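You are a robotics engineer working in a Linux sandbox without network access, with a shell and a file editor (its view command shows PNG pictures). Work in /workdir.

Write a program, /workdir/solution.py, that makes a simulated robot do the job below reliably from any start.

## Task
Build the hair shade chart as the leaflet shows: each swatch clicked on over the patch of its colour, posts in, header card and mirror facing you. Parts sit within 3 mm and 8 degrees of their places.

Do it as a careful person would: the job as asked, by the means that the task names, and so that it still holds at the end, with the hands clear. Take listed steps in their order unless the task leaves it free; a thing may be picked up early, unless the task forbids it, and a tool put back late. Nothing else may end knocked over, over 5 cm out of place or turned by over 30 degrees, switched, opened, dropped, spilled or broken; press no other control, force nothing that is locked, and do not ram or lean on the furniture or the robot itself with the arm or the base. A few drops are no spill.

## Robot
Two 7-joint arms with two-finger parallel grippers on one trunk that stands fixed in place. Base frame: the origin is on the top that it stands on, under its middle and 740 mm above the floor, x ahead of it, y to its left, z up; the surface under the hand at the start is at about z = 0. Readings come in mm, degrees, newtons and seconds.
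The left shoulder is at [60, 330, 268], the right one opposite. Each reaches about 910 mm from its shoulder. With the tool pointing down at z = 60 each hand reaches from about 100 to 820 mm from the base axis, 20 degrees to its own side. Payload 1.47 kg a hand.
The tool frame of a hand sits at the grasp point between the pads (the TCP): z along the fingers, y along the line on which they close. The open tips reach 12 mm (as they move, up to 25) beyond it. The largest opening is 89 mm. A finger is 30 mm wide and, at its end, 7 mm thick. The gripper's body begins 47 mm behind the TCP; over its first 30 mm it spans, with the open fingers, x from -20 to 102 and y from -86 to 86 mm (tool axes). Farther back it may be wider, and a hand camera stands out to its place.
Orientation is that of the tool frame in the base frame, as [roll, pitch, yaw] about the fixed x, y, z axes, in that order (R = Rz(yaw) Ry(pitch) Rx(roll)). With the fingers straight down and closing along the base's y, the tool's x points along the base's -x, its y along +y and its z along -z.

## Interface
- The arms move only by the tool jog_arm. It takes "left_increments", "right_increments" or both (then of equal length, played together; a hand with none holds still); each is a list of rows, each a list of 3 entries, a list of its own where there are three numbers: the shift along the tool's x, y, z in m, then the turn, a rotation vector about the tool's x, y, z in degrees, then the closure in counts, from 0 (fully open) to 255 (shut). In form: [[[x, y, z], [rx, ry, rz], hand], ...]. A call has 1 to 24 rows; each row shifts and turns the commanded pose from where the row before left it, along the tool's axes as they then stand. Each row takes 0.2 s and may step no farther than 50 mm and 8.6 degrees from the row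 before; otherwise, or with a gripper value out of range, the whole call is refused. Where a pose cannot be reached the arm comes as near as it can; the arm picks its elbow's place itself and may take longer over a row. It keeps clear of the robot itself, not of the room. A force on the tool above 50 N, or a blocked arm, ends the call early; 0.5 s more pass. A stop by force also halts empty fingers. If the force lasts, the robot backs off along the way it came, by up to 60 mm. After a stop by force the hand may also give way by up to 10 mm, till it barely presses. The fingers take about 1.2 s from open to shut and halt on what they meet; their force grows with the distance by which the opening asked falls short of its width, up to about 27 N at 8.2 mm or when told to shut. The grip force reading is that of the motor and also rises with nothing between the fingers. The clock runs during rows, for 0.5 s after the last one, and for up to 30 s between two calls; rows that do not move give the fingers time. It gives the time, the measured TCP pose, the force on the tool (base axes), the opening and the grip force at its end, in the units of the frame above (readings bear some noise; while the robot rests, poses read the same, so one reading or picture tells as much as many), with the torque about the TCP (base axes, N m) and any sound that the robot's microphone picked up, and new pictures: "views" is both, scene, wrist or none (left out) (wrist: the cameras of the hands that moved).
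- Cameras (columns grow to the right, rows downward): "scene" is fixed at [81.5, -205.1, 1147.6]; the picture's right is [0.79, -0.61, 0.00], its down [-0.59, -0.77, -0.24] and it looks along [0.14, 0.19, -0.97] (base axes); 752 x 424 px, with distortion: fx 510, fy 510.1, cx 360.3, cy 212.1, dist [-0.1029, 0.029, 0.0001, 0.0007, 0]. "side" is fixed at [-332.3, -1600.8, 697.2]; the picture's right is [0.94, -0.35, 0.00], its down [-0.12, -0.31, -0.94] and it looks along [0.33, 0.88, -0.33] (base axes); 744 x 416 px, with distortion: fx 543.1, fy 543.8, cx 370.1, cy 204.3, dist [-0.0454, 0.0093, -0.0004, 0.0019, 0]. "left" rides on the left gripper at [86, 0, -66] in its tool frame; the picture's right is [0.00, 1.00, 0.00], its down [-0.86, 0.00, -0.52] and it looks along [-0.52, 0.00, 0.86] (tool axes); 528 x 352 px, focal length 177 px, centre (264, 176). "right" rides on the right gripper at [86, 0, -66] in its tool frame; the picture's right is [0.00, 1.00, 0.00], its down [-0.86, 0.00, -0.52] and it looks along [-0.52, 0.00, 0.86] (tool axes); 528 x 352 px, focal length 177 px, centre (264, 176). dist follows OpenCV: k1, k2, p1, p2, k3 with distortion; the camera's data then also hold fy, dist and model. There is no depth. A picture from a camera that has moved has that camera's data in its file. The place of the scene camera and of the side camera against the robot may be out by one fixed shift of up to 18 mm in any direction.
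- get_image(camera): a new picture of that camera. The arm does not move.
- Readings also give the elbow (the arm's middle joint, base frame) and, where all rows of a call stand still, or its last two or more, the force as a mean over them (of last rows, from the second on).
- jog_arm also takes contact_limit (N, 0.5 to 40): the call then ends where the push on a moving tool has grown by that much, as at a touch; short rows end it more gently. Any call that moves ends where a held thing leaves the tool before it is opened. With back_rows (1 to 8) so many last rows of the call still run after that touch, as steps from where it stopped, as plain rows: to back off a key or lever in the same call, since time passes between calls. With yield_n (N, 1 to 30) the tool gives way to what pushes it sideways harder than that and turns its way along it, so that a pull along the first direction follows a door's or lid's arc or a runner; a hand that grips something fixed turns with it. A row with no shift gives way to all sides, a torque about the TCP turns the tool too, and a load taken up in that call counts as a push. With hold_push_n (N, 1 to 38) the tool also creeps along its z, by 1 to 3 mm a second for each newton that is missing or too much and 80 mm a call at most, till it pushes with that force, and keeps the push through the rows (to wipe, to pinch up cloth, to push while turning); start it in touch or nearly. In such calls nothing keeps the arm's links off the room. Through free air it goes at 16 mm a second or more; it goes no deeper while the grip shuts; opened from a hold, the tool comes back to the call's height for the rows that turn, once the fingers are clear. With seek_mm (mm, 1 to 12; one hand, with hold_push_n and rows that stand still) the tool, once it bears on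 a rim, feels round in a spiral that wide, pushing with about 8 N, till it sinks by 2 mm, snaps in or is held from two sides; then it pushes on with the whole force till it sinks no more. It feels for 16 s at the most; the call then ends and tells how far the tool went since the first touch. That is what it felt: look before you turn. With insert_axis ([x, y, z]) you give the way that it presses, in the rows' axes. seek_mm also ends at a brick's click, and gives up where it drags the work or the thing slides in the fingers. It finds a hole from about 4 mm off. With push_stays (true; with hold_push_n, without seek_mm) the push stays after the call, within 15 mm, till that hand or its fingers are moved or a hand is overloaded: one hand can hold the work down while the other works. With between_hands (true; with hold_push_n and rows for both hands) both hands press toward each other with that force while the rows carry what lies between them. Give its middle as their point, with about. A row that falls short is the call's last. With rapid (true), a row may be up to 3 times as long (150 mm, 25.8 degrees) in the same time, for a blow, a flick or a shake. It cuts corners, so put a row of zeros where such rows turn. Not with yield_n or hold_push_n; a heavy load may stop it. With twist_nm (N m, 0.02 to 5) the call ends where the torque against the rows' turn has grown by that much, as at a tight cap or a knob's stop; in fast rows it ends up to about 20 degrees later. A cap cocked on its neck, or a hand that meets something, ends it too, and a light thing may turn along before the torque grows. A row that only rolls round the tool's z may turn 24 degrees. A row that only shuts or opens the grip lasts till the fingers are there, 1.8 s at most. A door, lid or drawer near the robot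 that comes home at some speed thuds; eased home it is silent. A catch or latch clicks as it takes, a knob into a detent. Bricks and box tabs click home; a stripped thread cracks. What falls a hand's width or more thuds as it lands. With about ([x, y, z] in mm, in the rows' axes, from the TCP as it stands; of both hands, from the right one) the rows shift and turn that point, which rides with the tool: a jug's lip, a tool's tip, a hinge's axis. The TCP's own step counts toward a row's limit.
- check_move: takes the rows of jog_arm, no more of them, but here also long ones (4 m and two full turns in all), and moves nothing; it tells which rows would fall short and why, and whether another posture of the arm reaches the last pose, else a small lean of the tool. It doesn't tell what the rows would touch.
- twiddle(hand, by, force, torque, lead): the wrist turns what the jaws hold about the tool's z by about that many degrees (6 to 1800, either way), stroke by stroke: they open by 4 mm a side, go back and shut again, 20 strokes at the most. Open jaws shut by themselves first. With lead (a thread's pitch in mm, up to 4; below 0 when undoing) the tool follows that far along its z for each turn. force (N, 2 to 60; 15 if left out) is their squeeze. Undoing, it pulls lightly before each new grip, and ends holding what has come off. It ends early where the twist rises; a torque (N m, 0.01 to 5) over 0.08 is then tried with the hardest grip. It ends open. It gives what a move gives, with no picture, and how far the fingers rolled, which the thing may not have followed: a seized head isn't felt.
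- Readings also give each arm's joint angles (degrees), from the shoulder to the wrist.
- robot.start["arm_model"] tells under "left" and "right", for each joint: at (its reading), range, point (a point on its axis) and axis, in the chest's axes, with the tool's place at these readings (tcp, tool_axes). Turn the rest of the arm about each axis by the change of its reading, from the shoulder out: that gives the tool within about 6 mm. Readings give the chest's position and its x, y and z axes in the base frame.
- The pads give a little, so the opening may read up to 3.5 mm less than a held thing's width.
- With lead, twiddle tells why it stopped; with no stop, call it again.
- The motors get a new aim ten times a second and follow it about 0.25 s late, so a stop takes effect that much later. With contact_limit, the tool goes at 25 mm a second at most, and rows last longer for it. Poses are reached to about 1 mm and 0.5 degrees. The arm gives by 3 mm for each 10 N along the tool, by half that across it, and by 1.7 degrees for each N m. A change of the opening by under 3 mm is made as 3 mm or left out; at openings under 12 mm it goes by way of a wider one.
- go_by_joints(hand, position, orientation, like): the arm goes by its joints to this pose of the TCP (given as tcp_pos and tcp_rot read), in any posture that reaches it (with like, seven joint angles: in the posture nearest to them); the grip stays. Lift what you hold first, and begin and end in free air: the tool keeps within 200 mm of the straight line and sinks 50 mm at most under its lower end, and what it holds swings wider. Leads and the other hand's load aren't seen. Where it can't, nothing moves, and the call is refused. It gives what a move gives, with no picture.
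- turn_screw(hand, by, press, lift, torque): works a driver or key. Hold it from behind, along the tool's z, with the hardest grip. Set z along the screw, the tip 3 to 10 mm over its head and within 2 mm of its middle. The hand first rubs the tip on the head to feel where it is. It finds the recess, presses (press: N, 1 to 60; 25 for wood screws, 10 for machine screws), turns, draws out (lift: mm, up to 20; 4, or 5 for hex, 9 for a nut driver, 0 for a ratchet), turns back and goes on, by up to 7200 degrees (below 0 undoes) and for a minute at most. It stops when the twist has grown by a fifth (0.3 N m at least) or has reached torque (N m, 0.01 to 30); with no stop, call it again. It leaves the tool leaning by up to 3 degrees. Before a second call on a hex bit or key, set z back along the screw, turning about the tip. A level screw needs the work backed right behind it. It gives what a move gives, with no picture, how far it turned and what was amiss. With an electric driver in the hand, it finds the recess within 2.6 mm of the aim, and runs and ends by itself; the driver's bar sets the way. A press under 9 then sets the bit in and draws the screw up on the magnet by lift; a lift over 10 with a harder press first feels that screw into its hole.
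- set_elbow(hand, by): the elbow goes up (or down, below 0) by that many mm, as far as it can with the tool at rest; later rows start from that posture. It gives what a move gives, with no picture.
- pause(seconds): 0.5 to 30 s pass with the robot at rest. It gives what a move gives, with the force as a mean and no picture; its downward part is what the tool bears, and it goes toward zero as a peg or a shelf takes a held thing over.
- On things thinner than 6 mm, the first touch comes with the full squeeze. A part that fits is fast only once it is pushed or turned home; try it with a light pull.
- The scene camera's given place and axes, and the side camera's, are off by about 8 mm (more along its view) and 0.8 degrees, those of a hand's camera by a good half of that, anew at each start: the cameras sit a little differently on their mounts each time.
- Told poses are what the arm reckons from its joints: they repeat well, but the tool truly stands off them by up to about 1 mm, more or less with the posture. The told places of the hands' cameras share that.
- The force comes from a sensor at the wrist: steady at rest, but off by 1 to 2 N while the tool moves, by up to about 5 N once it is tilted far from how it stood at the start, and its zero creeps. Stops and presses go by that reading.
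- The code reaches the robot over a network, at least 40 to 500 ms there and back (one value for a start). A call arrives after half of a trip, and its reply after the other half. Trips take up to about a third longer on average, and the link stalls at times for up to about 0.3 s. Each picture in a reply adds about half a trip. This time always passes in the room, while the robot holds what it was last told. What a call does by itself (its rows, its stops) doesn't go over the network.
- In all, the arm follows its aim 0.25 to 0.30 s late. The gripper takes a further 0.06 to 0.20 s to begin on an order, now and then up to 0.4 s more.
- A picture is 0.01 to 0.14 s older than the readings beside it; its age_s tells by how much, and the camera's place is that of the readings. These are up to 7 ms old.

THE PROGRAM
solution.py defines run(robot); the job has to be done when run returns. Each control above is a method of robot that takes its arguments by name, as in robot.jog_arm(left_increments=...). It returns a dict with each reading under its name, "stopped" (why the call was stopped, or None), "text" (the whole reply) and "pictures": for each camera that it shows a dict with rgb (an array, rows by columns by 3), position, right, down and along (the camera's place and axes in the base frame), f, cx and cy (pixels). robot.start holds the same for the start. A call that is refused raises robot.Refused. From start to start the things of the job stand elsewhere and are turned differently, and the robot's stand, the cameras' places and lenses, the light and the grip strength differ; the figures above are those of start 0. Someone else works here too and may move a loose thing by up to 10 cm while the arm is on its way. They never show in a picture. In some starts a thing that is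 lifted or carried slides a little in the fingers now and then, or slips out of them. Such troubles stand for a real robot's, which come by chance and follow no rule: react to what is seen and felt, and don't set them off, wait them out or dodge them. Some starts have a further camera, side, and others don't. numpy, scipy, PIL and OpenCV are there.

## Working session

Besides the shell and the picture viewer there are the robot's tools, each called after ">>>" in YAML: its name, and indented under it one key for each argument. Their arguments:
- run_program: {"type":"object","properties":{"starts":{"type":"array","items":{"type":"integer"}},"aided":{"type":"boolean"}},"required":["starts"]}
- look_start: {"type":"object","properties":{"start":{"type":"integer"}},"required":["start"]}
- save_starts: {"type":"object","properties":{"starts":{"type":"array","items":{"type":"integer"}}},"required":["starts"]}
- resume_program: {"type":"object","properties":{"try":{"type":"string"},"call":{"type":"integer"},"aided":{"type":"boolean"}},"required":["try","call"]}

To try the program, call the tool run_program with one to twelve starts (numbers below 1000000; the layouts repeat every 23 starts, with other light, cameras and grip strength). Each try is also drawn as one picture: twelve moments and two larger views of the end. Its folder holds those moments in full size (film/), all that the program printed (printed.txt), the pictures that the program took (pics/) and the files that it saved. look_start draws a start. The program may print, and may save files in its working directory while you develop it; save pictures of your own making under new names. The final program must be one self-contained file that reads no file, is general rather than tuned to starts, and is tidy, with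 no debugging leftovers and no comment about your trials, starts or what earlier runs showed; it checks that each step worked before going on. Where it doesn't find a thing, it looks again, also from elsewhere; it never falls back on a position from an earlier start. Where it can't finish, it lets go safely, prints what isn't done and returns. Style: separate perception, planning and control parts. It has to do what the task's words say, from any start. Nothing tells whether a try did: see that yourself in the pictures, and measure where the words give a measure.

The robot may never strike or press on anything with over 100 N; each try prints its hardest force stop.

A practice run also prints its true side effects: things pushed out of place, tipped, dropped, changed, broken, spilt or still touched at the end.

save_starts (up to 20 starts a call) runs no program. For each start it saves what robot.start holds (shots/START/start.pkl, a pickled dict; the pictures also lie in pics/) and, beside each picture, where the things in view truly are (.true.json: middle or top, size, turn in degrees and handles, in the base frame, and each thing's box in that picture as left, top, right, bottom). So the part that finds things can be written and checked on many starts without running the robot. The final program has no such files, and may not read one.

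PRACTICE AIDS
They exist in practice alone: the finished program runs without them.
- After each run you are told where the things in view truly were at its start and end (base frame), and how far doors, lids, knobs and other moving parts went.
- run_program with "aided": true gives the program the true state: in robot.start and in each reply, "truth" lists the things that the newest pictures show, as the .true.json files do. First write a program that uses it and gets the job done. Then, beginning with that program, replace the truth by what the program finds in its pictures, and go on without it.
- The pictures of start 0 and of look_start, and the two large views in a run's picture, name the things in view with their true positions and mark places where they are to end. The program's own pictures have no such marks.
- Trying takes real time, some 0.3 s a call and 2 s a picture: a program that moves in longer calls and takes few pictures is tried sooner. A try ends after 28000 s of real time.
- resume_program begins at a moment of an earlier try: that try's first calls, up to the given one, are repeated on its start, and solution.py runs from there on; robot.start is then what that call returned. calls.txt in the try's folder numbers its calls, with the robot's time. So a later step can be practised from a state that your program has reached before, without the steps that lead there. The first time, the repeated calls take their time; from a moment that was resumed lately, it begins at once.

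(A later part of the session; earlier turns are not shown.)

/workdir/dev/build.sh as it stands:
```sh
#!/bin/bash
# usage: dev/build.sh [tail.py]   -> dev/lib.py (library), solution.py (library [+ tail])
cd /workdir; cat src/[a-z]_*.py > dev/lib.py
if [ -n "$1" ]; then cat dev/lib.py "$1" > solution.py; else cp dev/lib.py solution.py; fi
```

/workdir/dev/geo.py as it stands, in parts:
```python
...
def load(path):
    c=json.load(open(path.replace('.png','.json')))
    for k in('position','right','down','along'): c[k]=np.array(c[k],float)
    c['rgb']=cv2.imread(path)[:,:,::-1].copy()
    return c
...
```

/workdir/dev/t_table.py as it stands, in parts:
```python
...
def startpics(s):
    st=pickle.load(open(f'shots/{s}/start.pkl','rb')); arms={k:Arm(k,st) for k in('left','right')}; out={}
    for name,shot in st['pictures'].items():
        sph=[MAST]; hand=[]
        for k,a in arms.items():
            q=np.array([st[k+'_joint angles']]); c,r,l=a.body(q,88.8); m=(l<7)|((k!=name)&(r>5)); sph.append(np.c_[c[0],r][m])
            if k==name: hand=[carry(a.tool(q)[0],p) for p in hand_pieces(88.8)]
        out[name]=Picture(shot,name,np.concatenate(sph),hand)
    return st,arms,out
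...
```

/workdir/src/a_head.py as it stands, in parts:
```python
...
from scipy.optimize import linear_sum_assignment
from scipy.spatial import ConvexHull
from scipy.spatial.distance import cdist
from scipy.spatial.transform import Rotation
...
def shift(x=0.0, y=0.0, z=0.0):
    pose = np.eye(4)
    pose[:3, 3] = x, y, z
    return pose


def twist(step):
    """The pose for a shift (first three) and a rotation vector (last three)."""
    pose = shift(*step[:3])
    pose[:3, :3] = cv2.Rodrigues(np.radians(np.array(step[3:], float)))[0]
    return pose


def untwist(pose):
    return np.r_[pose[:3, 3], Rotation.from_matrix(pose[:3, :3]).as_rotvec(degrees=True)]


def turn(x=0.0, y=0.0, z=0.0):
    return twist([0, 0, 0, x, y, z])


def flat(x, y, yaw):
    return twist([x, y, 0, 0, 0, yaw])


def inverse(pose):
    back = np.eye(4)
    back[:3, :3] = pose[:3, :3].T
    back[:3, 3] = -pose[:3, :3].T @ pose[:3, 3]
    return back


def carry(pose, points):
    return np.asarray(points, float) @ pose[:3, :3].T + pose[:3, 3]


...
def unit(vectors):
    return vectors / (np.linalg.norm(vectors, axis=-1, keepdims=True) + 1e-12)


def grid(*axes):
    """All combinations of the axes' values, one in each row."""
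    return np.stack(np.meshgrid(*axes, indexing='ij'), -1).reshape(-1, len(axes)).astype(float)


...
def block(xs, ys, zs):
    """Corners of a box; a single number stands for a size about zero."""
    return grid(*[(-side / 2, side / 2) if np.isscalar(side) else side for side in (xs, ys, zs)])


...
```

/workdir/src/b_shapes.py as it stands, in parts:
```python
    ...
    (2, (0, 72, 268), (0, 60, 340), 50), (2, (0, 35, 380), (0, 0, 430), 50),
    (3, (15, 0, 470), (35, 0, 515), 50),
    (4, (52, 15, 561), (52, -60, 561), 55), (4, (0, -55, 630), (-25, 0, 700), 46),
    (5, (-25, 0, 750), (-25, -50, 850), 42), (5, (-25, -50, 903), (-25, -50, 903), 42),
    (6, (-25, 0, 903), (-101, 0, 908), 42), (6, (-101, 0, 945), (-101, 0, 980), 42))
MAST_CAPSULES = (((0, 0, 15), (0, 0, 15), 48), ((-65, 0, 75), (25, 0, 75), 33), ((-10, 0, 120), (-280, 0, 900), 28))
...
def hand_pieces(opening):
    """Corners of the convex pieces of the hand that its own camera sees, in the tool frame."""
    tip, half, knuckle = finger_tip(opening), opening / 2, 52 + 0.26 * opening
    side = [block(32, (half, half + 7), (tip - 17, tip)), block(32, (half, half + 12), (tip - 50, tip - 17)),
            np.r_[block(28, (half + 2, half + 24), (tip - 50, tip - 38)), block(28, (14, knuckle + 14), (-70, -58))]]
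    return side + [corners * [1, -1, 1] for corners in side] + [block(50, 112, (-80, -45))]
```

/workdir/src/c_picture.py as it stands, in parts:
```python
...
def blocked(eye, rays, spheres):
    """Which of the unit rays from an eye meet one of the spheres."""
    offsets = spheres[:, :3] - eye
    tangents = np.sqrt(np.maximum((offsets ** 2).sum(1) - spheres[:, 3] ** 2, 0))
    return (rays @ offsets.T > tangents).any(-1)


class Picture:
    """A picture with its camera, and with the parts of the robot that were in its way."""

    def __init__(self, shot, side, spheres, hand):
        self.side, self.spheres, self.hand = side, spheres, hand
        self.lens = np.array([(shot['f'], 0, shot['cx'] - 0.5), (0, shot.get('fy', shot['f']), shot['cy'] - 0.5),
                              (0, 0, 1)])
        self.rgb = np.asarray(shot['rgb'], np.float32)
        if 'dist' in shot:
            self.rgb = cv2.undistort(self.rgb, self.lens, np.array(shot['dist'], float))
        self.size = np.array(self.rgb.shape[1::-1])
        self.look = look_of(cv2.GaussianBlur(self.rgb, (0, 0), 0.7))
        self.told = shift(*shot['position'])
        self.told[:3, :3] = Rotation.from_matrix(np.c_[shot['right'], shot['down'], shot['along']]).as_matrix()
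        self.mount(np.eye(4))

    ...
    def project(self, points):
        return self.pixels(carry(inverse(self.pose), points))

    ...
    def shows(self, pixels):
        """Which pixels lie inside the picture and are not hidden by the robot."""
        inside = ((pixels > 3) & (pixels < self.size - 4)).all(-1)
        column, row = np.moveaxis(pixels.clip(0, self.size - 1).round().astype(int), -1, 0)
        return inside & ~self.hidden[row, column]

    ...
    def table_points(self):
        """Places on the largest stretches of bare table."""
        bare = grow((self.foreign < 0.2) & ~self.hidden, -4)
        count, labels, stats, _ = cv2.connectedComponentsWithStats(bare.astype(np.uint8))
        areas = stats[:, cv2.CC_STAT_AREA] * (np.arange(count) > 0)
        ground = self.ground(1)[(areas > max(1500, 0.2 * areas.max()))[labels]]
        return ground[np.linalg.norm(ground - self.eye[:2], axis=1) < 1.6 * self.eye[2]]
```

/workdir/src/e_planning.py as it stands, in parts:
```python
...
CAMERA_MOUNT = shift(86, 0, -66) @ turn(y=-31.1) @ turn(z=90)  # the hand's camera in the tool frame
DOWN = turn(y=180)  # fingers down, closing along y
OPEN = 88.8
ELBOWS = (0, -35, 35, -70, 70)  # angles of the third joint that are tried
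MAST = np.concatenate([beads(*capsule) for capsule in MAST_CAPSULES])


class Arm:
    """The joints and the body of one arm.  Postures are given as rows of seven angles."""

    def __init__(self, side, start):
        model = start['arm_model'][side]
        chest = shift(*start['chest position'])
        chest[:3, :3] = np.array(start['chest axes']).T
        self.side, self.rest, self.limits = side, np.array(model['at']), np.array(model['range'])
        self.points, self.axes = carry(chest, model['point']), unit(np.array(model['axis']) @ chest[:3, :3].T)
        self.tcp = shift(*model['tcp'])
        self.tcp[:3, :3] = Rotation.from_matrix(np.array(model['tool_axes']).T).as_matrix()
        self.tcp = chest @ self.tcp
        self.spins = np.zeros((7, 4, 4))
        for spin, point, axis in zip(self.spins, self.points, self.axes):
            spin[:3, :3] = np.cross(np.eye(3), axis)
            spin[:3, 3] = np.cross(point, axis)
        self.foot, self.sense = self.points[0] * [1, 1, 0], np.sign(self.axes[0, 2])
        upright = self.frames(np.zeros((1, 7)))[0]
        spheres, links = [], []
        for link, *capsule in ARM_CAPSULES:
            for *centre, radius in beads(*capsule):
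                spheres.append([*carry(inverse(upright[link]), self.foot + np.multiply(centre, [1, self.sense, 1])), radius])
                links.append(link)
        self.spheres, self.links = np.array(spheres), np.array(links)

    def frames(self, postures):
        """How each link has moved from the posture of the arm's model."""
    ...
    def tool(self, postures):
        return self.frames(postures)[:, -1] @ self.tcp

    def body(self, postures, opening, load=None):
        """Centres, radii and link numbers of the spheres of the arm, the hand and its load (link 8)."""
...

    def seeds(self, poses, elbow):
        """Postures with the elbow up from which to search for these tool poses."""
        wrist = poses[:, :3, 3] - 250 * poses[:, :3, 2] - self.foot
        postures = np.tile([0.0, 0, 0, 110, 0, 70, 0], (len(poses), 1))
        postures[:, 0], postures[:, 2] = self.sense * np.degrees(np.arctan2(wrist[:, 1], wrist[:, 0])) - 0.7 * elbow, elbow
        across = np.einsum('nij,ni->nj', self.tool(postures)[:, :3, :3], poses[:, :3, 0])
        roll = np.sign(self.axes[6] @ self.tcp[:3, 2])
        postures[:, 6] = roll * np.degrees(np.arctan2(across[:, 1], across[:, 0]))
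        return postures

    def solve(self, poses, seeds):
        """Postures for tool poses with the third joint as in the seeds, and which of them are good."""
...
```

View /workdir/v/a.png

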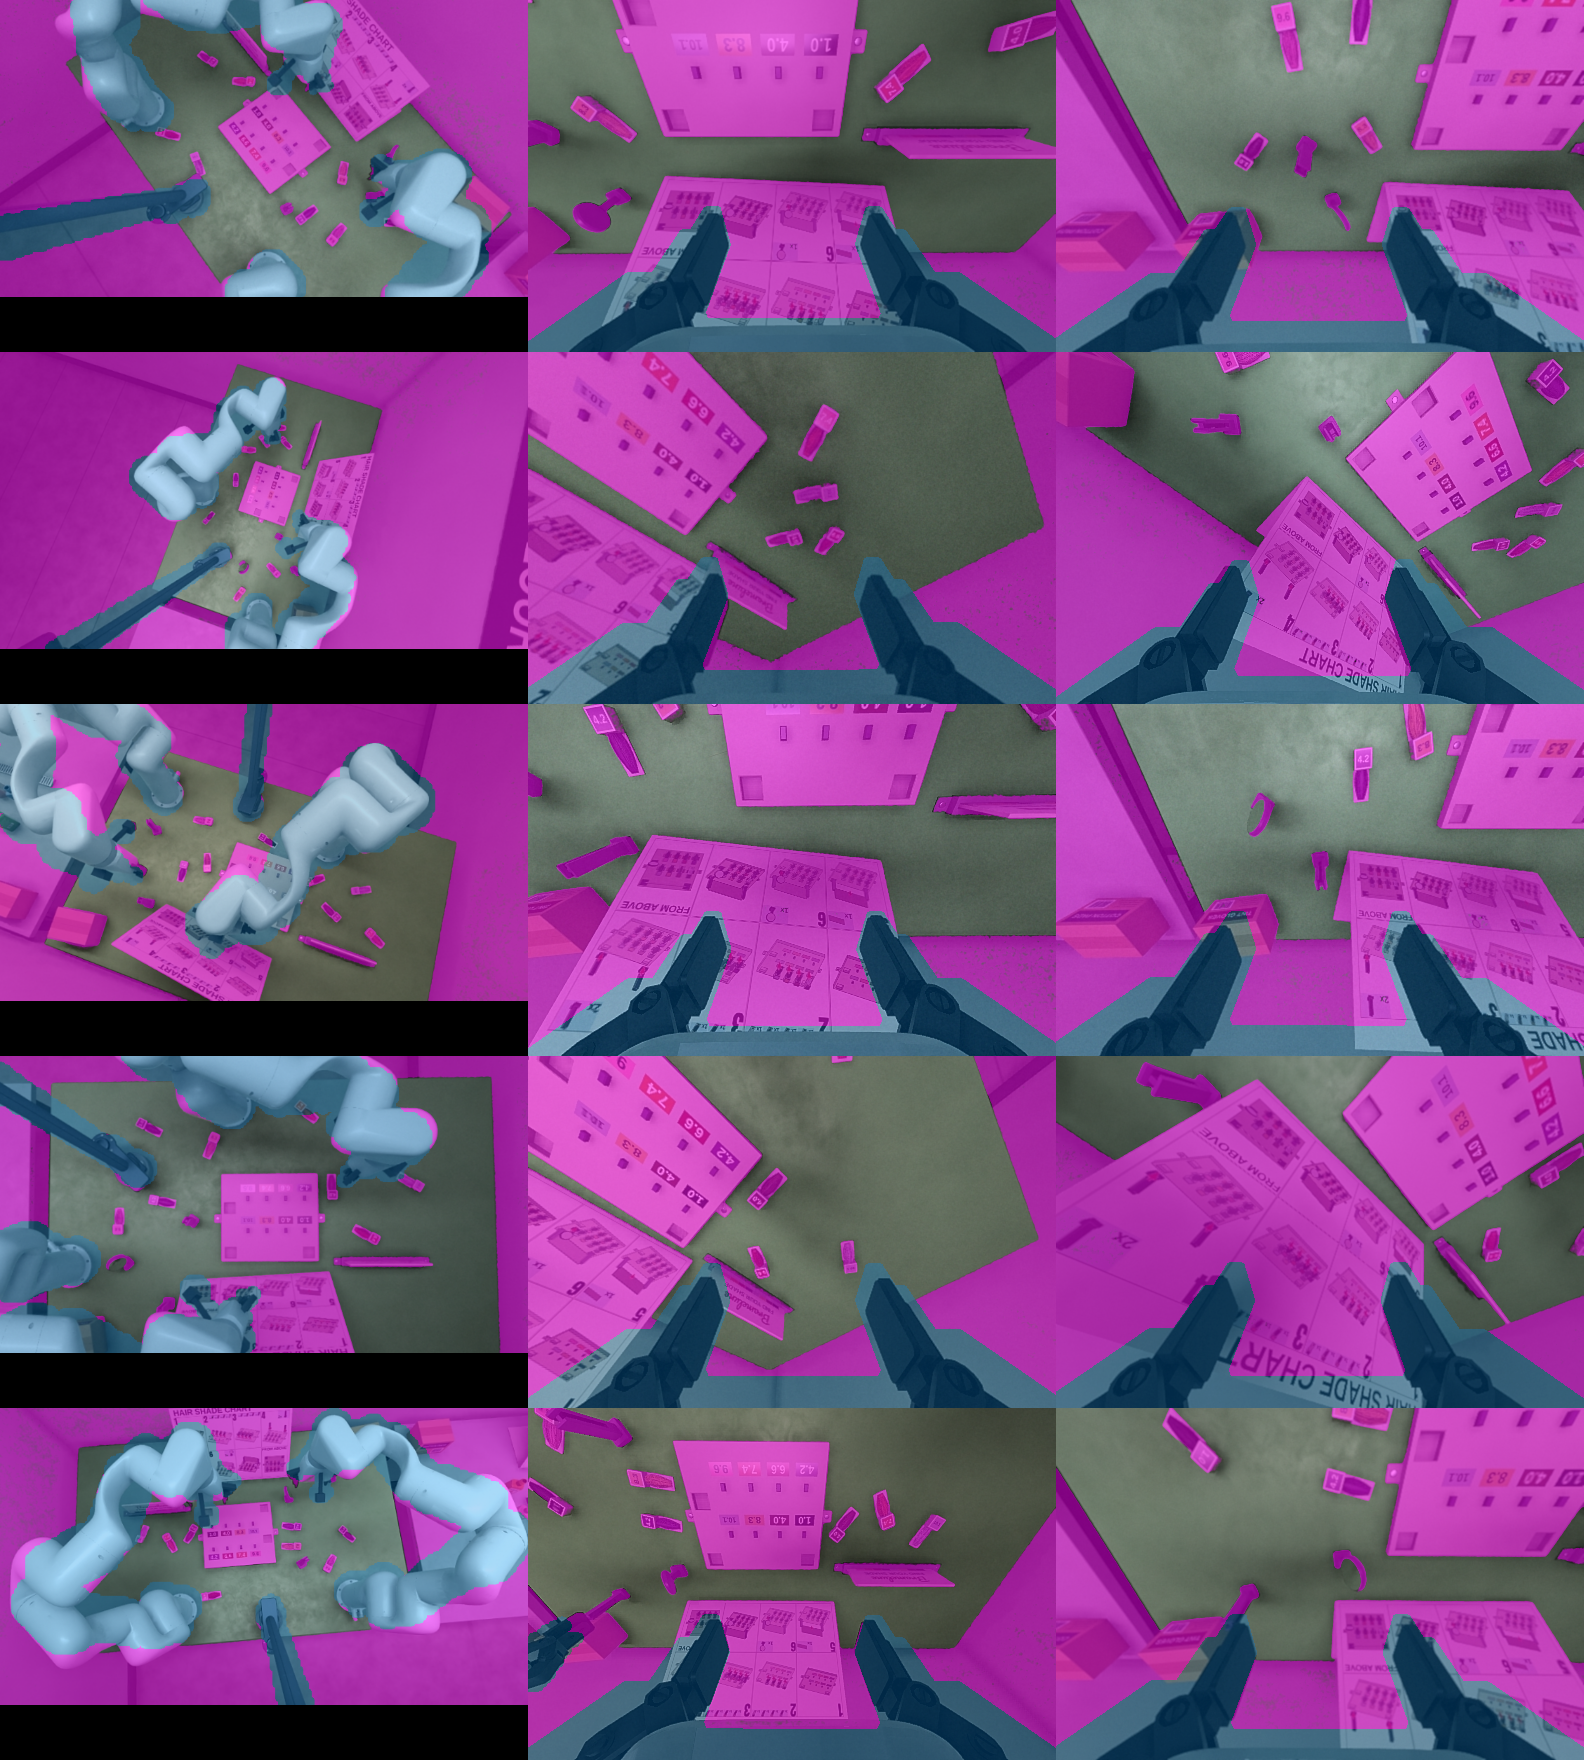

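```bash
cd /workdir && python - <<'E'
s=open('src/b_shapes.py').read()
s=s.replace("(3, (15, 0, 470), (35, 0, 515), 50),","(3, (15, 0, 470), (52, 30, 561), 52),")
s=s.replace("(4, (52, 15, 561), (52, -60, 561), 55)","(4, (52, -15, 561), (52, -60, 561), 55)")
s=s.replace("(6, (-25, 0, 903), (-101, 0, 908), 42)","(6, (-25, 10, 903), (-105, 0, 900), 45)")
open('src/b_shapes.py','w').write(s)
E
cat > src/f_planner.py <<'E'


class Planner:
    """Finds postures and ways that keep the arms clear of the room and of each other."""

    MARGIN = 12.0  # what a hand or its load keeps free in passing

    def __init__(self, world, arms):
        self.world, self.arms = world, arms

    def other(self, arm):
        return self.arms[arm is self.arms[0]]

    def clearance(self, arm, postures, opening, load=None, ignore=(), alone=False):
        """The least free distance in each posture; when alone, the other arm counts as parked away."""
        centres, radii, links = arm.body(postures, opening, load)
        radii = radii + np.where(links < 7, 10, np.where((links == 7) & (radii > 10), 3, 0))
        moving, inner, outer = links >= 3, links <= 2, (links >= 5) & ((radii > 5) | (links == 8))
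        points = centres[:, moving].reshape(-1, 3)
        room = self.world.gap(points, ignore).reshape(len(postures), -1) - radii[moving]
        fixed = np.r_[MAST, self.other(arm).spheres_now(1 if alone else 8)]
        robot = (cdist(points, fixed[:, :3]) - fixed[:, 3]).min(1).reshape(len(postures), -1) - radii[moving] - 6
        own = np.linalg.norm(centres[:, outer, None] - centres[:, None, inner], axis=-1) - radii[outer, None] - radii[inner]
        return np.min([room.min(1), robot.min(1), own.min((1, 2)) + 4], 0)

    def postures(self, arm, poses, accept):
        """For each tool pose the plainest posture that `accept` passes, and which poses have one."""
        found, done = np.zeros((len(poses), 7)), np.zeros(len(poses), bool)
        near = np.linalg.norm(poses[:, :3, 3] - 150 * poses[:, :3, 2] - arm.points[1], axis=1) < 800
        for elbow in ELBOWS:
            left = np.flatnonzero(near & ~done)
            postures, good = arm.solve(poses[left], arm.seeds(poses[left], elbow))
            if good.any():
                good[good] = accept(left[good], postures[good])
            found[left[good]], done[left[good]] = postures[good], True
        return found, done

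    def free_postures(self, arm, poses, opening=OPEN):
        return self.postures(arm, poses, lambda _, postures: self.clearance(arm, postures, opening, alone=True) > self.MARGIN)

    @staticmethod
    def travel(first, second):
        return np.linalg.norm((first - second) * [1, 1, 0.7, 0.7, 0.4, 0.4, 0.3], axis=-1)

    def passable(self, arm, first, second):
        """Whether the straight way by the joints is clear; near its ends it need only get no tighter."""
        postures = np.linspace(first, second, int(self.travel(first, second)) + 3)
        clear = self.clearance(arm, postures, arm.opening, arm.load)
        gone = np.r_[0, np.linalg.norm(np.diff(arm.tool(postures)[:, :3, 3], axis=0), axis=1).cumsum()]
        needed = np.minimum(self.MARGIN, np.minimum(clear[0] + 0.1 * gone, clear[-1] + 0.1 * (gone[-1] - gone)))
        return (clear > needed - 2).all()

    def route(self, arm, goal):
        """Postures that lead the arm to a goal, each within an easy step of the last; None if there are none."""
        ends = np.array([arm.posture, goal])
        rises = np.repeat([shift(z=rise) for rise in (50, 110, 200, 300)], 2, axis=0)
        raised, good = arm.solve(rises @ np.tile(arm.tool(ends), (4, 1, 1)), np.tile(ends, (4, 1)))
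        folded = [np.r_[turned, shape, ends[:, 6].mean()] for turned in np.linspace(*ends[:, 0], 3) for shape in FOLDS]
        stops = np.r_[raised[good], folded]
        stops = np.r_[ends, stops[self.clearance(arm, stops, arm.opening, arm.load) > self.MARGIN]]
        costs, tried = self.travel(stops[:, None], stops) + 20, {}
        while True:
            lengths, before = dijkstra(costs, indices=0, return_predecessors=True)
            if np.isinf(lengths[1]):
                return None
            way = [1]
            while way[0]:
                way.insert(0, before[way[0]])
            for step in zip(way, way[1:]):
                if step not in tried:
                    tried[step] = self.passable(arm, *stops[list(step)])
                if not tried[step]:
                    costs[step] = costs[step[::-1]] = np.inf
                    break
            else:
                return [posture for step in zip(way, way[1:]) for posture in self.split(arm, *stops[list(step)])]

    def split(self, arm, first, second):
        """Halve a step until the tool stays near its straight line."""
        path = arm.tool(np.linspace(first, second, 9))[:, :3, 3]
        bulge = np.linalg.norm(path - np.linspace(path[0], path[-1], 9), axis=1).max()
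        if bulge < 130 and path[:, 2].min() > path[[0, -1], 2].min() - 30:
            return [second]
        middle = (first + second) / 2
        return self.split(arm, first, middle) + self.split(arm, middle, second)

    def distance_between(self, idle, parkings, arm, postures):
        """How far the idle arm, in each of some postures, stays from the other in all of its postures."""
        busy, busy_radii, _ = arm.body(postures, OPEN, arm.load)
        centres, radii, links = idle.body(parkings, idle.opening)
        big, busy_big = (links >= 2) & (radii > 5), (busy_radii > 5) | (busy_radii < 1)
        gaps = cdist(centres[:, big].reshape(-1, 3), busy[:, busy_big].reshape(-1, 3)) - np.tile(busy_radii[busy_big], len(postures))
        return (gaps.min(1).reshape(len(parkings), -1) - radii[big]).min(1)

    def parkings(self, idle, arm, postures):
        """Resting postures for the idle arm, the best one first, that leave room for the other's postures."""
        parkings = np.array([np.r_[-idle.sense * turned, shape, 0] for turned in range(-30, 151, 20) for shape in FOLDS])
        parkings = parkings[self.clearance(idle, parkings, idle.opening, alone=True) > self.MARGIN]
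        room = np.minimum(self.distance_between(idle, parkings, arm, postures), 220)
        return parkings[np.argsort(0.1 * self.travel(parkings, idle.posture) - room)]

    def viewpoints(self, cameras, opening=OPEN):
        """The arms and postures that bring a hand's camera to some of these poses."""
        options = []
        for arm in self.arms:
            postures, good = self.free_postures(arm, cameras @ inverse(CAMERA_MOUNT), opening)
            options += [Viewpoint(arm, posture, camera) for posture, camera in zip(postures[good], cameras[good])]
        return options

    def high_viewpoints(self):
        """Views down on the table from above everything that stands on it."""
        places = grid(np.arange(-100, 800, 150), np.arange(-750, 751, 150))
        return self.viewpoints(np.array([flat(x, y, yaw) @ shift(z=420) @ turn(y=-20) @ DOWN @ aim_of(CAMERA_MOUNT)
                                         for x, y in places[self.world.inside(places) > 60] for yaw in range(0, 360, 60)]))

    def viewpoints_on(self, target, distances, slants):
        """Views from all round that have a point a little above the picture's middle, clear of the fingers."""
        return self.viewpoints(np.array([shift(*target) @ turn(z=yaw) @ turn(y=-slant) @ shift(z=distance)
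                                         @ turn(y=-20) @ DOWN @ turn(z=90)
                                         for yaw in range(0, 360, 30) for distance in distances for slant in slants]))

    def in_sight(self, view, points):
        """Which points a viewpoint will show, as far as the robot's own body goes."""
        seen = carry(inverse(view.camera), points)
        across, down = seen[:, :2].T / np.maximum(seen[:, 2], 1)
        centres, radii, links = view.arm.body(view.posture[None], OPEN)
        spheres = np.r_[np.c_[centres[0], radii][links < 7], self.other(view.arm).spheres_now(1), MAST]
        eye = view.camera[:3, 3]
        return (np.abs(across) < 1.4) & (down > -0.92) & (down < 0.12) & ~blocked(eye, unit(points - eye), spheres)
E
python - <<'E'
s=open('/workdir/src/e_planning.py').read()
s=s.replace('''MAST = np''','''FOLDS = ((-45, 0, 125, 0, 100), (-15, 0, 105, 0, 90), (-40, 0, 90, 0, 100))  # joints 2 to 6 of an arm held high
MAST = np''')
s=s.replace('''class Arm:
''','''def aim_of(pose):
    """A pose without its shift."""
    return shift(*-pose[:3, 3]) @ pose


@dataclass(eq=False)
class Viewpoint:
    arm: 'Arm'
    posture: np.ndarray
    camera: np.ndarray


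class Arm:
''')
s=s.replace('''        self.spheres, self.links = np.array(spheres), np.array(links)
''','''        self.spheres, self.links = np.array(spheres), np.array(links)
        self.posture, self.opening, self.load = self.rest, OPEN, None  # kept up to date by the control
''')
s=s.replace('''    def seeds(self''','''    def spheres_now(self, last_link):
        """The larger spheres (x, y, z, radius) of the arm as it stands, up to a link."""
        centres, radii, links = self.body(self.posture[None], self.opening, self.load)
        return np.c_[centres[0], radii][(links <= last_link) & ((radii > 5) | (links == 8))]

    def seeds(self''')
open('/workdir/src/e_planning.py','w').write(s)
s=open('/workdir/src/a_head.py').read()
s=s.replace("from scipy.spatial import ConvexHull\n","from scipy.sparse.csgraph import dijkstra\nfrom scipy.spatial import ConvexHull\n")
open('/workdir/src/a_head.py','w').write(s)
E
cat > src/d_world.py <<'E'


@dataclass(eq=False)
class Thing:
    solid: Solid
    pose: np.ndarray


class World:
    """What is known of the table and of the things on it."""

    TALLEST = 290.0  # nothing on the table reaches higher

    def __init__(self):
        self.things = []
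        self.floor = self.TALLEST  # the arms keep above this until the things are found
        self.outline = np.zeros((0, 2))
        self.table_sides = self.walls = None

    def widen(self, picture):
        """Add the bare table that a picture shows.  Walls may stand anywhere beyond it, except behind the robot."""
        points = np.r_[self.outline, picture.table_points(), block((-30, 150), 700, (0,))[:, :2]]
        self.outline = cv2.approxPolyDP(cv2.convexHull(points.astype(np.float32)), 4, True)[:, 0].astype(float)
        self.table_sides = ConvexHull(self.outline).equations
        self.walls = ConvexHull(np.r_[self.outline, [(-450, -560), (-450, 560)]]).equations

    def inside(self, places):
        """How far places lie inside the table's edge."""
        return -(places[..., :2] @ self.table_sides[:, :2].T + self.table_sides[:, 2]).max(-1)

    def gap(self, points, ignore=()):
        """The free distance around points; far things are left out."""
        gaps = np.minimum(points[:, 2] - self.floor, -(points[:, :2] @ self.walls[:, :2].T + self.walls[:, 2]).max(1))
        low = np.flatnonzero(points[:, 2] < self.TALLEST + 90)
        for thing in self.things:
            if thing not in ignore:
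                local = carry(inverse(thing.pose), points[low])
                near = ((local > thing.solid.low - 90) & (local < thing.solid.high + 90)).all(1)
                if near.any():
                    gaps[low[near]] = np.minimum(gaps[low[near]], thing.solid.gap(local[near]))
        return gaps
E
cat > src/h_control.py <<'E'


# =============================================================================
# Control
# =============================================================================


class Trouble(Exception):
    """A step did not work out; what it was after may be tried again."""


class Hand:
    """Moves one arm and reads its sensors."""

    def __init__(self, rig, arm):
        self.rig, self.arm, self.side = rig, arm, arm.side
        self.closure = 0
        self.camera_error = np.eye(4)
        self.aim = self.pose  # the pose that the arm was last told

    def reading(self, name):
        return np.array(self.rig.reply[f'{self.side}_{name}'], float)

    @property
    def pose(self):
        pose = shift(*self.reading('tcp_pos'))
        pose[:3, :3] = Rotation.from_euler('xyz', self.reading('tcp_rot'), degrees=True).as_matrix()
        return pose

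    def go(self, posture):
        """Go straight by the joints."""
        goal = self.arm.tool(posture[None])[0]
        angles = Rotation.from_matrix(goal[:3, :3]).as_euler('xyz', degrees=True)
        reply = self.rig.call('go_by_joints', hand=self.side, position=goal[:3, 3].tolist(),
                              orientation=angles.tolist(), like=posture.tolist())
        self.aim = self.pose if reply['stopped'] else goal
        if reply['stopped']:
            raise Trouble(f'the {self.side} arm was stopped on its way')

    def rows(self, goal, stride=40.0):
        """Rows of jog_arm that lead straight from the aim to a pose."""
        step = untwist(inverse(self.aim) @ goal)
        count = int(max(np.linalg.norm(step[:3]) / stride, np.linalg.norm(step[3:]) / 7)) + 1
        poses = [twist(step * done / count) for done in range(count + 1)]
        steps = [untwist(inverse(before) @ after) for before, after in zip(poses, poses[1:])]
        return [[(step[:3] / 1000).tolist(), step[3:].tolist(), self.closure] for step in steps]

    def jog(self, rows, **options):
        return self.rig.call('jog_arm', **{f'{self.side}_increments': rows}, **options)

    def move(self, goal, stride=40.0, **options):
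        """Go straight to a pose; tells whether the move ran to its end."""
        rows = self.rows(goal, stride)
        for first in range(0, len(rows), 24):
            if self.jog(rows[first:first + 24], **options)['stopped']:
                self.aim = self.pose
                return False
        self.aim = goal
        return True

    def picture(self):
        shot = self.rig.robot.get_image(camera=self.side)['pictures'][self.side]
        return self.rig.picture(shot, self)


class Rig:
    """The robot: both hands, and the planner that keeps them clear."""

    def __init__(self, robot, world):
        self.robot, self.reply = robot, robot.start
        arms = [Arm(side, robot.start) for side in ('left', 'right')]
        self.hands = {arm: Hand(self, arm) for arm in arms}
        self.planner = Planner(world, arms)
        self.take(robot.start)

    def take(self, reply):
        self.reply = reply
        for arm, hand in self.hands.items():
            arm.posture, arm.opening = hand.reading('joint angles'), float(hand.reading('gripper_width'))
        return reply

    def call(self, name, **arguments):
        try:
            return self.take(getattr(self.robot, name)(**arguments))
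        except self.robot.Refused as refusal:
            raise Trouble(f'{name} was refused: {refusal}') from None

    def picture(self, shot, hand=None):
        """Make a picture from a shot of a hand's camera, or of a fixed one."""
        spheres = [arm.spheres_now(6 if other is hand else 8) for arm, other in self.hands.items()]
        pieces = [carry(hand.pose, corners) for corners in hand_pieces(hand.arm.opening)] if hand else []
        return Picture(shot, hand and hand.side, np.concatenate([MAST, *spheres]), pieces,
                       hand.camera_error if hand else np.eye(4))

    def travel(self, arm, posture):
        """Bring an arm to a posture by a clear way; tells whether there was one."""
        route = self.planner.route(arm, posture)
        for stop in route or ():
            self.hands[arm].go(stop)
        return route is not None

    def make_room(self, arm, postures, room=90):
        """Park the other arm if it is near any of these postures or the way to them."""
        idle = self.planner.other(arm)
        postures = np.r_[np.linspace(arm.posture, postures[0], 5), postures]
        if self.planner.distance_between(idle, idle.posture[None], arm, postures)[0] < room:
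            any(self.travel(idle, parking) for parking in self.planner.parkings(idle, arm, postures)[:4])

    def bring(self, arm, posture):
        """Bring an arm to a posture, parking the other as needed."""
        for room in (90, np.inf):
            self.make_room(arm, posture[None], room)
            if self.travel(arm, posture):
                return
        raise Trouble(f'there is no clear way for the {arm.side} arm')
E
sed -i 's/def __init__(self, shot, side, spheres, hand):/def __init__(self, shot, side, spheres, hand, error):/; s/        self.foreign = None//; s/self.mount(np.eye(4))/self.mount(error)/' src/c_picture.py
sed -i 's/np.concatenate(sph),hand)/np.concatenate(sph),hand,np.eye(4))/' dev/t_table.py
cat > /tmp/tail.py <<'E'


def survey(rig, world, pictures):
    planner = rig.planner
    cells = np.c_[grid(np.arange(-150, 900, 35), np.arange(-850, 851, 35))]
    cells = np.c_[cells, np.zeros(len(cells))]
    cells = cells[np.min([np.linalg.norm(cells - arm.foot, axis=1) for arm in planner.arms], 0) < 780]
    views = planner.high_viewpoints()
    sights = [planner.in_sight(view, cells) & (np.linalg.norm(cells[:, :2] - view.camera[:2, 3], axis=1) < 430) for view in views]
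    seen = []
    for _ in range(14):
        wanted = world.inside(cells) > 10
        def gain(view, sight):
            count = sum(((2 if np.linalg.norm(eye - view.camera[:3, 3]) < 140 else 1) * shown for eye, shown in seen), np.zeros(len(cells)))
            return (sight * wanted * np.select([count == 0, count == 1], [2.0, 1.0], 0)).sum()
        gains = [gain(view, sight) - 0.05 * planner.travel(view.posture, view.arm.posture) for view, sight in zip(views, sights)]
        best = int(np.argmax(gains))
        if gains[best] < 6:
            break
        view, _ = views.pop(best), sights.pop(best)
        try:
            rig.bring(view.arm, view.posture)
        except Trouble as t:
            print('trouble', t); continue
        picture = rig.hands[view.arm].picture()
        print(view.arm.side, view.camera[:3, 3].round(), round(gains[best]), view.posture.round(), (view.arm.posture - view.posture).round(), rig.reply['clock'])
        pictures.append(picture); world.widen(picture)
        seen.append((picture.eye, picture.shows(picture.project(cells)) & (np.linalg.norm(cells[:, :2] - picture.eye[:2], axis=1) < 430)))


def run(robot):
    import pickle
    np.set_printoptions(suppress=True, linewidth=200)
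    log = []
    orig = Picture.__init__
    def init(self, *a):
        log.append(a); orig(self, *a)
    Picture.__init__ = init
    world = World(); rig = Rig(robot, world); pictures = []
    world.widen(rig.picture(robot.start['pictures']['scene']))
    for hand in rig.hands.values():
        pictures.append(rig.picture(robot.start['pictures'][hand.side], hand)); world.widen(pictures[-1])
    for hand in rig.hands.values():
        hand.move(shift(z=max(0, 330 - hand.pose[2, 3])) @ hand.pose)
    try:
        survey(rig, world, pictures)
    finally:
        pickle.dump(log, open('pictures.pkl', 'wb'))
E
dev/build.sh /tmp/tail.py
cat > dev/fake.py <<'E'
"""kinematic stand-in for the robot: returns the start pictures, moves exactly"""
import sys,pickle; sys.path.insert(0,'dev')
import numpy as np
from scipy.spatial.transform import Rotation
class Fake:
    class Refused(Exception): pass
    def __init__(s,n,lib):
        s.start=pickle.load(open(f'shots/{n}/start.pkl','rb')); s.d=dict(s.start); s.L=lib; s.arms={k:lib.Arm(k,s.start) for k in('left','right')}; s.n=0
    def put(s,k,q):
        T=s.arms[k].tool(np.array([q]))[0]; s.d=dict(s.d); s.n+=1
        s.d.update({k+'_joint angles':list(q),k+'_tcp_pos':T[:3,3],k+'_tcp_rot':Rotation.from_matrix(T[:3,:3]).as_euler('xyz',degrees=True)}); return s.d
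    def go_by_joints(s,hand,position,orientation,like): return s.put(hand,like)
    def jog_arm(s,**kw):
        for k,a in s.arms.items():
            if k+'_increments' in kw:
                q=np.array([s.d[k+'_joint angles']]); T=a.tool(q)[0]
                for r in kw[k+'_increments']: T=T@s.L.twist(np.r_[np.array(r[0])*1000,r[1]])
                s.put(k,a.solve(T[None],q)[0][0])
        return s.d
    def get_image(s,camera):
        T=s.arms[camera].tool(np.array([s.d[camera+'_joint angles']]))[0]@s.L.CAMERA_MOUNT; p=dict(s.start['pictures'][camera])
        p.update(position=T[:3,3],right=T[:3,0],down=T[:3,1],along=T[:3,2]); return {'pictures':{camera:p}}
E
cat > /tmp/z.py <<'E'
import sys,time; sys.path[:0]=['.','dev']
import solution as S, fake, os
w=S.World.widen
for n in (0,2,11):
    k=[0]
    def widen(self,p):
        k[0]+=1
        if k[0]<=3: w(self,p); print(self.outline.round().tolist()) if k[0]==3 else 0
    S.World.widen=widen
    import importlib; P0=S.Picture.__init__
    t=time.time(); f=fake.Fake(n,S); S.run(f); S.Picture.__init__=P0; print(n,time.time()-t,f.n)
os.remove('pictures.pkl')
E
python /tmp/z.py
```

```text
[[651.0, -658.0], [766.0, -485.0], [766.0, -189.0], [723.0, 356.0], [663.0, 415.0], [593.0, 462.0], [225.0, 650.0], [-72.0, 381.0], [-73.0, -240.0], [-30.0, -350.0], [253.0, -660.0]]
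left [ 200. -150.  420.] 404 [  71.    6.    0.   87.  -19.   81. -107.] [0. 0. 0. 0. 0. 0. 0.] 0.0
left [350.   0. 420.] 325 [ 50.  -8.   0. 100.  16. 101.  51.] [0. 0. 0. 0. 0. 0. 0.] 0.0
left [350. 150. 420.] 311 [ 28. -26.   0. 118. -20.  87. -91.] [0. 0. 0. 0. 0. 0. 0.] 0.0
right [ 350. -150.  420.] 258 [ 28. -26.   0. 118. -20.  87. -91.] [0. 0. 0. 0. 0. 0. 0.] 0.0
right [ 350. -150.  420.] 167 [ 35. -26.   0. 118.  20.  86.  94.] [0. 0. 0. 0. 0. 0. 0.] 0.0
right [ 350. -300.  420.] 143 [   2.  -34.    0.  126.  -18.   79. -116.] [0. 0. 0. 0. 0. 0. 0.] 0.0
left [200. 300. 420.] 109 [   6.  -63.    0.  139.  -18.   96. -117.] [0. 0. 0. 0. 0. 0. 0.] 0.0
right [ 500. -300.  420.] 75 [  6.  -8.   0. 100.  18.  96.  66.] [0. 0. 0. 0. 0. 0. 0.] 0.0
right [200.   0. 420.] 53 [ 69. -23.   0. 115.  19.  96.  70.] [0. 0. 0. 0. 0. 0. 0.] 0.0
right [ 500. -300.  420.] 47 [   1.   -5.    0.  101.  -18.   75. -116.] [0. 0. 0. 0. 0. 0. 0.] 0.0
right [500.   0. 420.] 28 [  35.   20.    0.   71.  -12.   73. -143.] [0. 0. 0. 0. 0. 0. 0.] 0.0
left [350. 300. 420.] 28 [  6. -36.   0. 121.   2. 115.   7.] [0. 0. 0. 0. 0. 0. 0.] 0.0
right [ 50. 150. 420.] 15 [  89.    4.    0.   92.  -11.   67. -148.] [0. 0. 0. 0. 0. 0. 0.] 0.0
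left [ 50. 150. 420.] 10 [ 93. -57.   0. 131. -11. 124. -32.] [0. 0. 0. 0. 0. 0. 0.] 0.0
0 1.4144644737243652 21
[[1127.0, 318.0], [616.0, 846.0], [526.0, 884.0], [-30.0, 350.0], [-310.0, 40.0], [-258.0, -108.0], [-30.0, -350.0], [317.0, -481.0], [975.0, 158.0]]
left [650. 300. 420.] 406 [  3.  27.   0.  53.   1. 120.   3.] [0. 0. 0. 0. 0. 0. 0.] 0.0
right [350. 150. 420.] 341 [ 59.  17.   0.  66.  -0. 116.  -1.] [0. 0. 0. 0. 0. 0. 0.] 0.0
right [350. 150. 420.] 264 [ 98.  39. -70.  64.  44.  80. 160.] [0. 0. 0. 0. 0. 0. 0.] 0.0
left [200.   0. 420.] 229 [ 70. -20.   0. 116.  16.  72. 127.] [0. 0. 0. 0. 0. 0. 0.] 0.0
left [500. 300. 420.] 197 [   1.   -5.    0.  101.  -18.   75. -116.] [0. 0. 0. 0. 0. 0. 0.] 0.0
left [ 200. -150.  420.] 150 [ 73.   4.   0.  86. -15. 104. -49.] [0. 0. 0. 0. 0. 0. 0.] 0.0
left [500. 450. 420.] 106 [-14.   0.   0.  97.   5.  63. 164.] [0. 0. 0. 0. 0. 0. 0.] 0.0
left [ 200. -150.  420.] 86 [ 76.   8.   0.  87.  15.  71. 133.] [0. 0. 0. 0. 0. 0. 0.] 0.0
left [200. 150. 420.] 69 [ 52. -48.   0. 127.  -3. 121.  -9.] [0. 0. 0. 0. 0. 0. 0.] 0.0
left [650. 450. 420.] 44 [-13.  31.   0.  50. -20. 105. -77.] [0. 0. 0. 0. 0. 0. 0.] 0.0
right [350.   0. 420.] 43 [ 46.  -8.   0. 101. -19.  93. -74.] [0. 0. 0. 0. 0. 0. 0.] 0.0
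right [200.   0. 420.] 27 [ 69. -23.   0. 115.  19.  96.  70.] [0. 0. 0. 0. 0. 0. 0.] 0.0
left [500.   0. 420.] 15 [  35.   20.    0.   71.  -12.   73. -143.] [0. 0. 0. 0. 0. 0. 0.] 0.0
left [  50. -150.  420.] 14 [ 92.  -1.   0.  90.  11. 107.  34.] [0. 0. 0. 0. 0. 0. 0.] 0.0
2 1.4171528816223145 31
[[762.0, 841.0], [638.0, 845.0], [-74.0, 839.0], [-78.0, 792.0], [-67.0, 48.0], [-30.0, -350.0], [205.0, -459.0], [636.0, -449.0], [759.0, -169.0]]
left [650. 300. 420.] 406 [  3.  26.   0.  53.   1. 120.   3.] [0. 0. 0. 0. 0. 0. 0.] 0.0
right [500.   0. 420.] 351 [ 37.  15.   0.  71.  -8. 113. -26.] [0. 0. 0. 0. 0. 0. 0.] 0.0
left [350. 450. 420.] 330 [-26. -31.   0. 122. -20.  91. -86.] [0. 0. 0. 0. 0. 0. 0.] 0.0
right [350.   0. 420.] 259 [ 50.  -8.   0. 100.  16. 101.  51.] [0. 0. 0. 0. 0. 0. 0.] 0.0
left [350. 150. 420.] 230 [  29.  -23.    0.  119.  -11.   66. -148.] [0. 0. 0. 0. 0. 0. 0.] 0.0
left [350. 600. 420.] 157 [-44. -17.   0. 107. -14. 104. -46.] [0. 0. 0. 0. 0. 0. 0.] 0.0
left [500. 450. 420.] 131 [ -18.   -1.    0.   97.  -14.   69. -134.] [0. 0. 0. 0. 0. 0. 0.] 0.0
right [ 350. -150.  420.] 121 [ 28. -26.   0. 118. -20.  87. -91.] [0. 0. 0. 0. 0. 0. 0.] 0.0
right [200.   0. 420.] 89 [ 69. -23.   0. 115.  19.  96.  70.] [0. 0. 0. 0. 0. 0. 0.] 0.0
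left [350. 450. 420.] 76 [-19. -30.   0. 122.  20.  85. 100.] [0. 0. 0. 0. 0. 0. 0.] 0.0
left [500. 150. 420.] 41 [ 24.   3.   0.  93.  12.  68. 141.] [0. 0. 0. 0. 0. 0. 0.] 0.0
left [350. 750. 420.] 31 [-54.   6.   0.  84.  18.  98.  67.] [0. 0. 0. 0. 0. 0. 0.] 0.0
left [200. 450. 420.] 24 [-42. -56.   0. 131. -15. 119. -47.] [0. 0. 0. 0. 0. 0. 0.] 0.0
right [ 500. -300.  420.] 15 [  2.  -8.   0. 100. -17.  99. -59.] [0. 0. 0. 0. 0. 0. 0.] 0.0
11 1.233947515487671 18
```

```bash
cd /workdir && python - <<'E'
s=open('src/f_planner.py').read()
s=s.replace("flat(x, y, yaw) @ shift(z=420) @ turn(y=-20) @ DOWN @ aim_of(CAMERA_MOUNT)","flat(x, y, yaw) @ shift(z=420) @ GAZE")
s=s.replace('''shift(z=distance)
                                         @ turn(y=-20) @ DOWN @ turn(z=90)
''','''shift(z=distance) @ GAZE
''')
open('src/f_planner.py','w').write(s)
s=open('src/e_planning.py').read()
s=s.replace('''def aim_of(pose):
    """A pose without its shift."""
    return shift(*-pose[:3, 3]) @ pose


''','')
s=s.replace("OPEN = 88.8","GAZE = turn(y=-18) @ DOWN @ turn(z=90)  # a camera that has what lies below it clear of the fingers\nOPEN = 88.8")
open('src/e_planning.py','w').write(s)
E
sed -i 's/gains\[best\] < 6/gains[best] < 15/' /tmp/tail.py; cp /tmp/tail.py dev/tail_survey.py; dev/build.sh /tmp/tail.py; python /tmp/z.py | head -14
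```

```text
[[651.0, -658.0], [766.0, -485.0], [766.0, -189.0], [723.0, 356.0], [663.0, 415.0], [593.0, 462.0], [225.0, 650.0], [-72.0, 381.0], [-73.0, -240.0], [-30.0, -350.0], [253.0, -660.0]]
left [ 500. -150.  420.] 526 [ 56.  20.   0.  76. -11.  77.  58.] [0. 0. 0. 0. 0. 0. 0.] 0.0
left [200. 150. 420.] 366 [  34.  -30.    0.  126.    7.   95. -146.] [0. 0. 0. 0. 0. 0. 0.] 0.0
right [ 500. -300.  420.] 241 [ 19. -15.   0. 116. -13.  77.  82.] [0. 0. 0. 0. 0. 0. 0.] 0.0
right [200. 300. 420.] 200 [ 69.  17.   0.  81.  10.  74. -53.] [0. 0. 0. 0. 0. 0. 0.] 0.0
right [ 350. -450.  420.] 115 [ -2. -24.   0. 122. -12.  88. 119.] [0. 0. 0. 0. 0. 0. 0.] 0.0
left [ 50.   0. 420.] 69 [  71.  -25.    0.  123.   12.   86. -110.] [0. 0. 0. 0. 0. 0. 0.] 0.0
left [500. 300. 420.] 70 [ 20. -15.   0. 116. -13.  77.  82.] [0. 0. 0. 0. 0. 0. 0.] 0.0
right [ 200. -300.  420.] 31 [ 35. -45.   0. 135.  -6. 102. 154.] [0. 0. 0. 0. 0. 0. 0.] 0.0
left [350. 300. 420.] 25 [ 31. -42.   0. 135. -13.  87.  92.] [0. 0. 0. 0. 0. 0. 0.] 0.0
right [ 650. -300.  420.] 20 [  4.  -2.   0. 106.  -1.  64.   4.] [0. 0. 0. 0. 0. 0. 0.] 0.0
right [ 50. 150. 420.] 16 [  77.    3.    0.   96.   13.   84. -105.] [0. 0. 0. 0. 0. 0. 0.] 0.0
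0 1.1523489952087402 19
[[1127.0, 318.0], [616.0, 846.0], [526.0, 884.0], [-30.0, 350.0], [-310.0, 40.0], [-258.0, -108.0], [-30.0, -350.0], [317.0, -481.0], [975.0, 158.0]]
```

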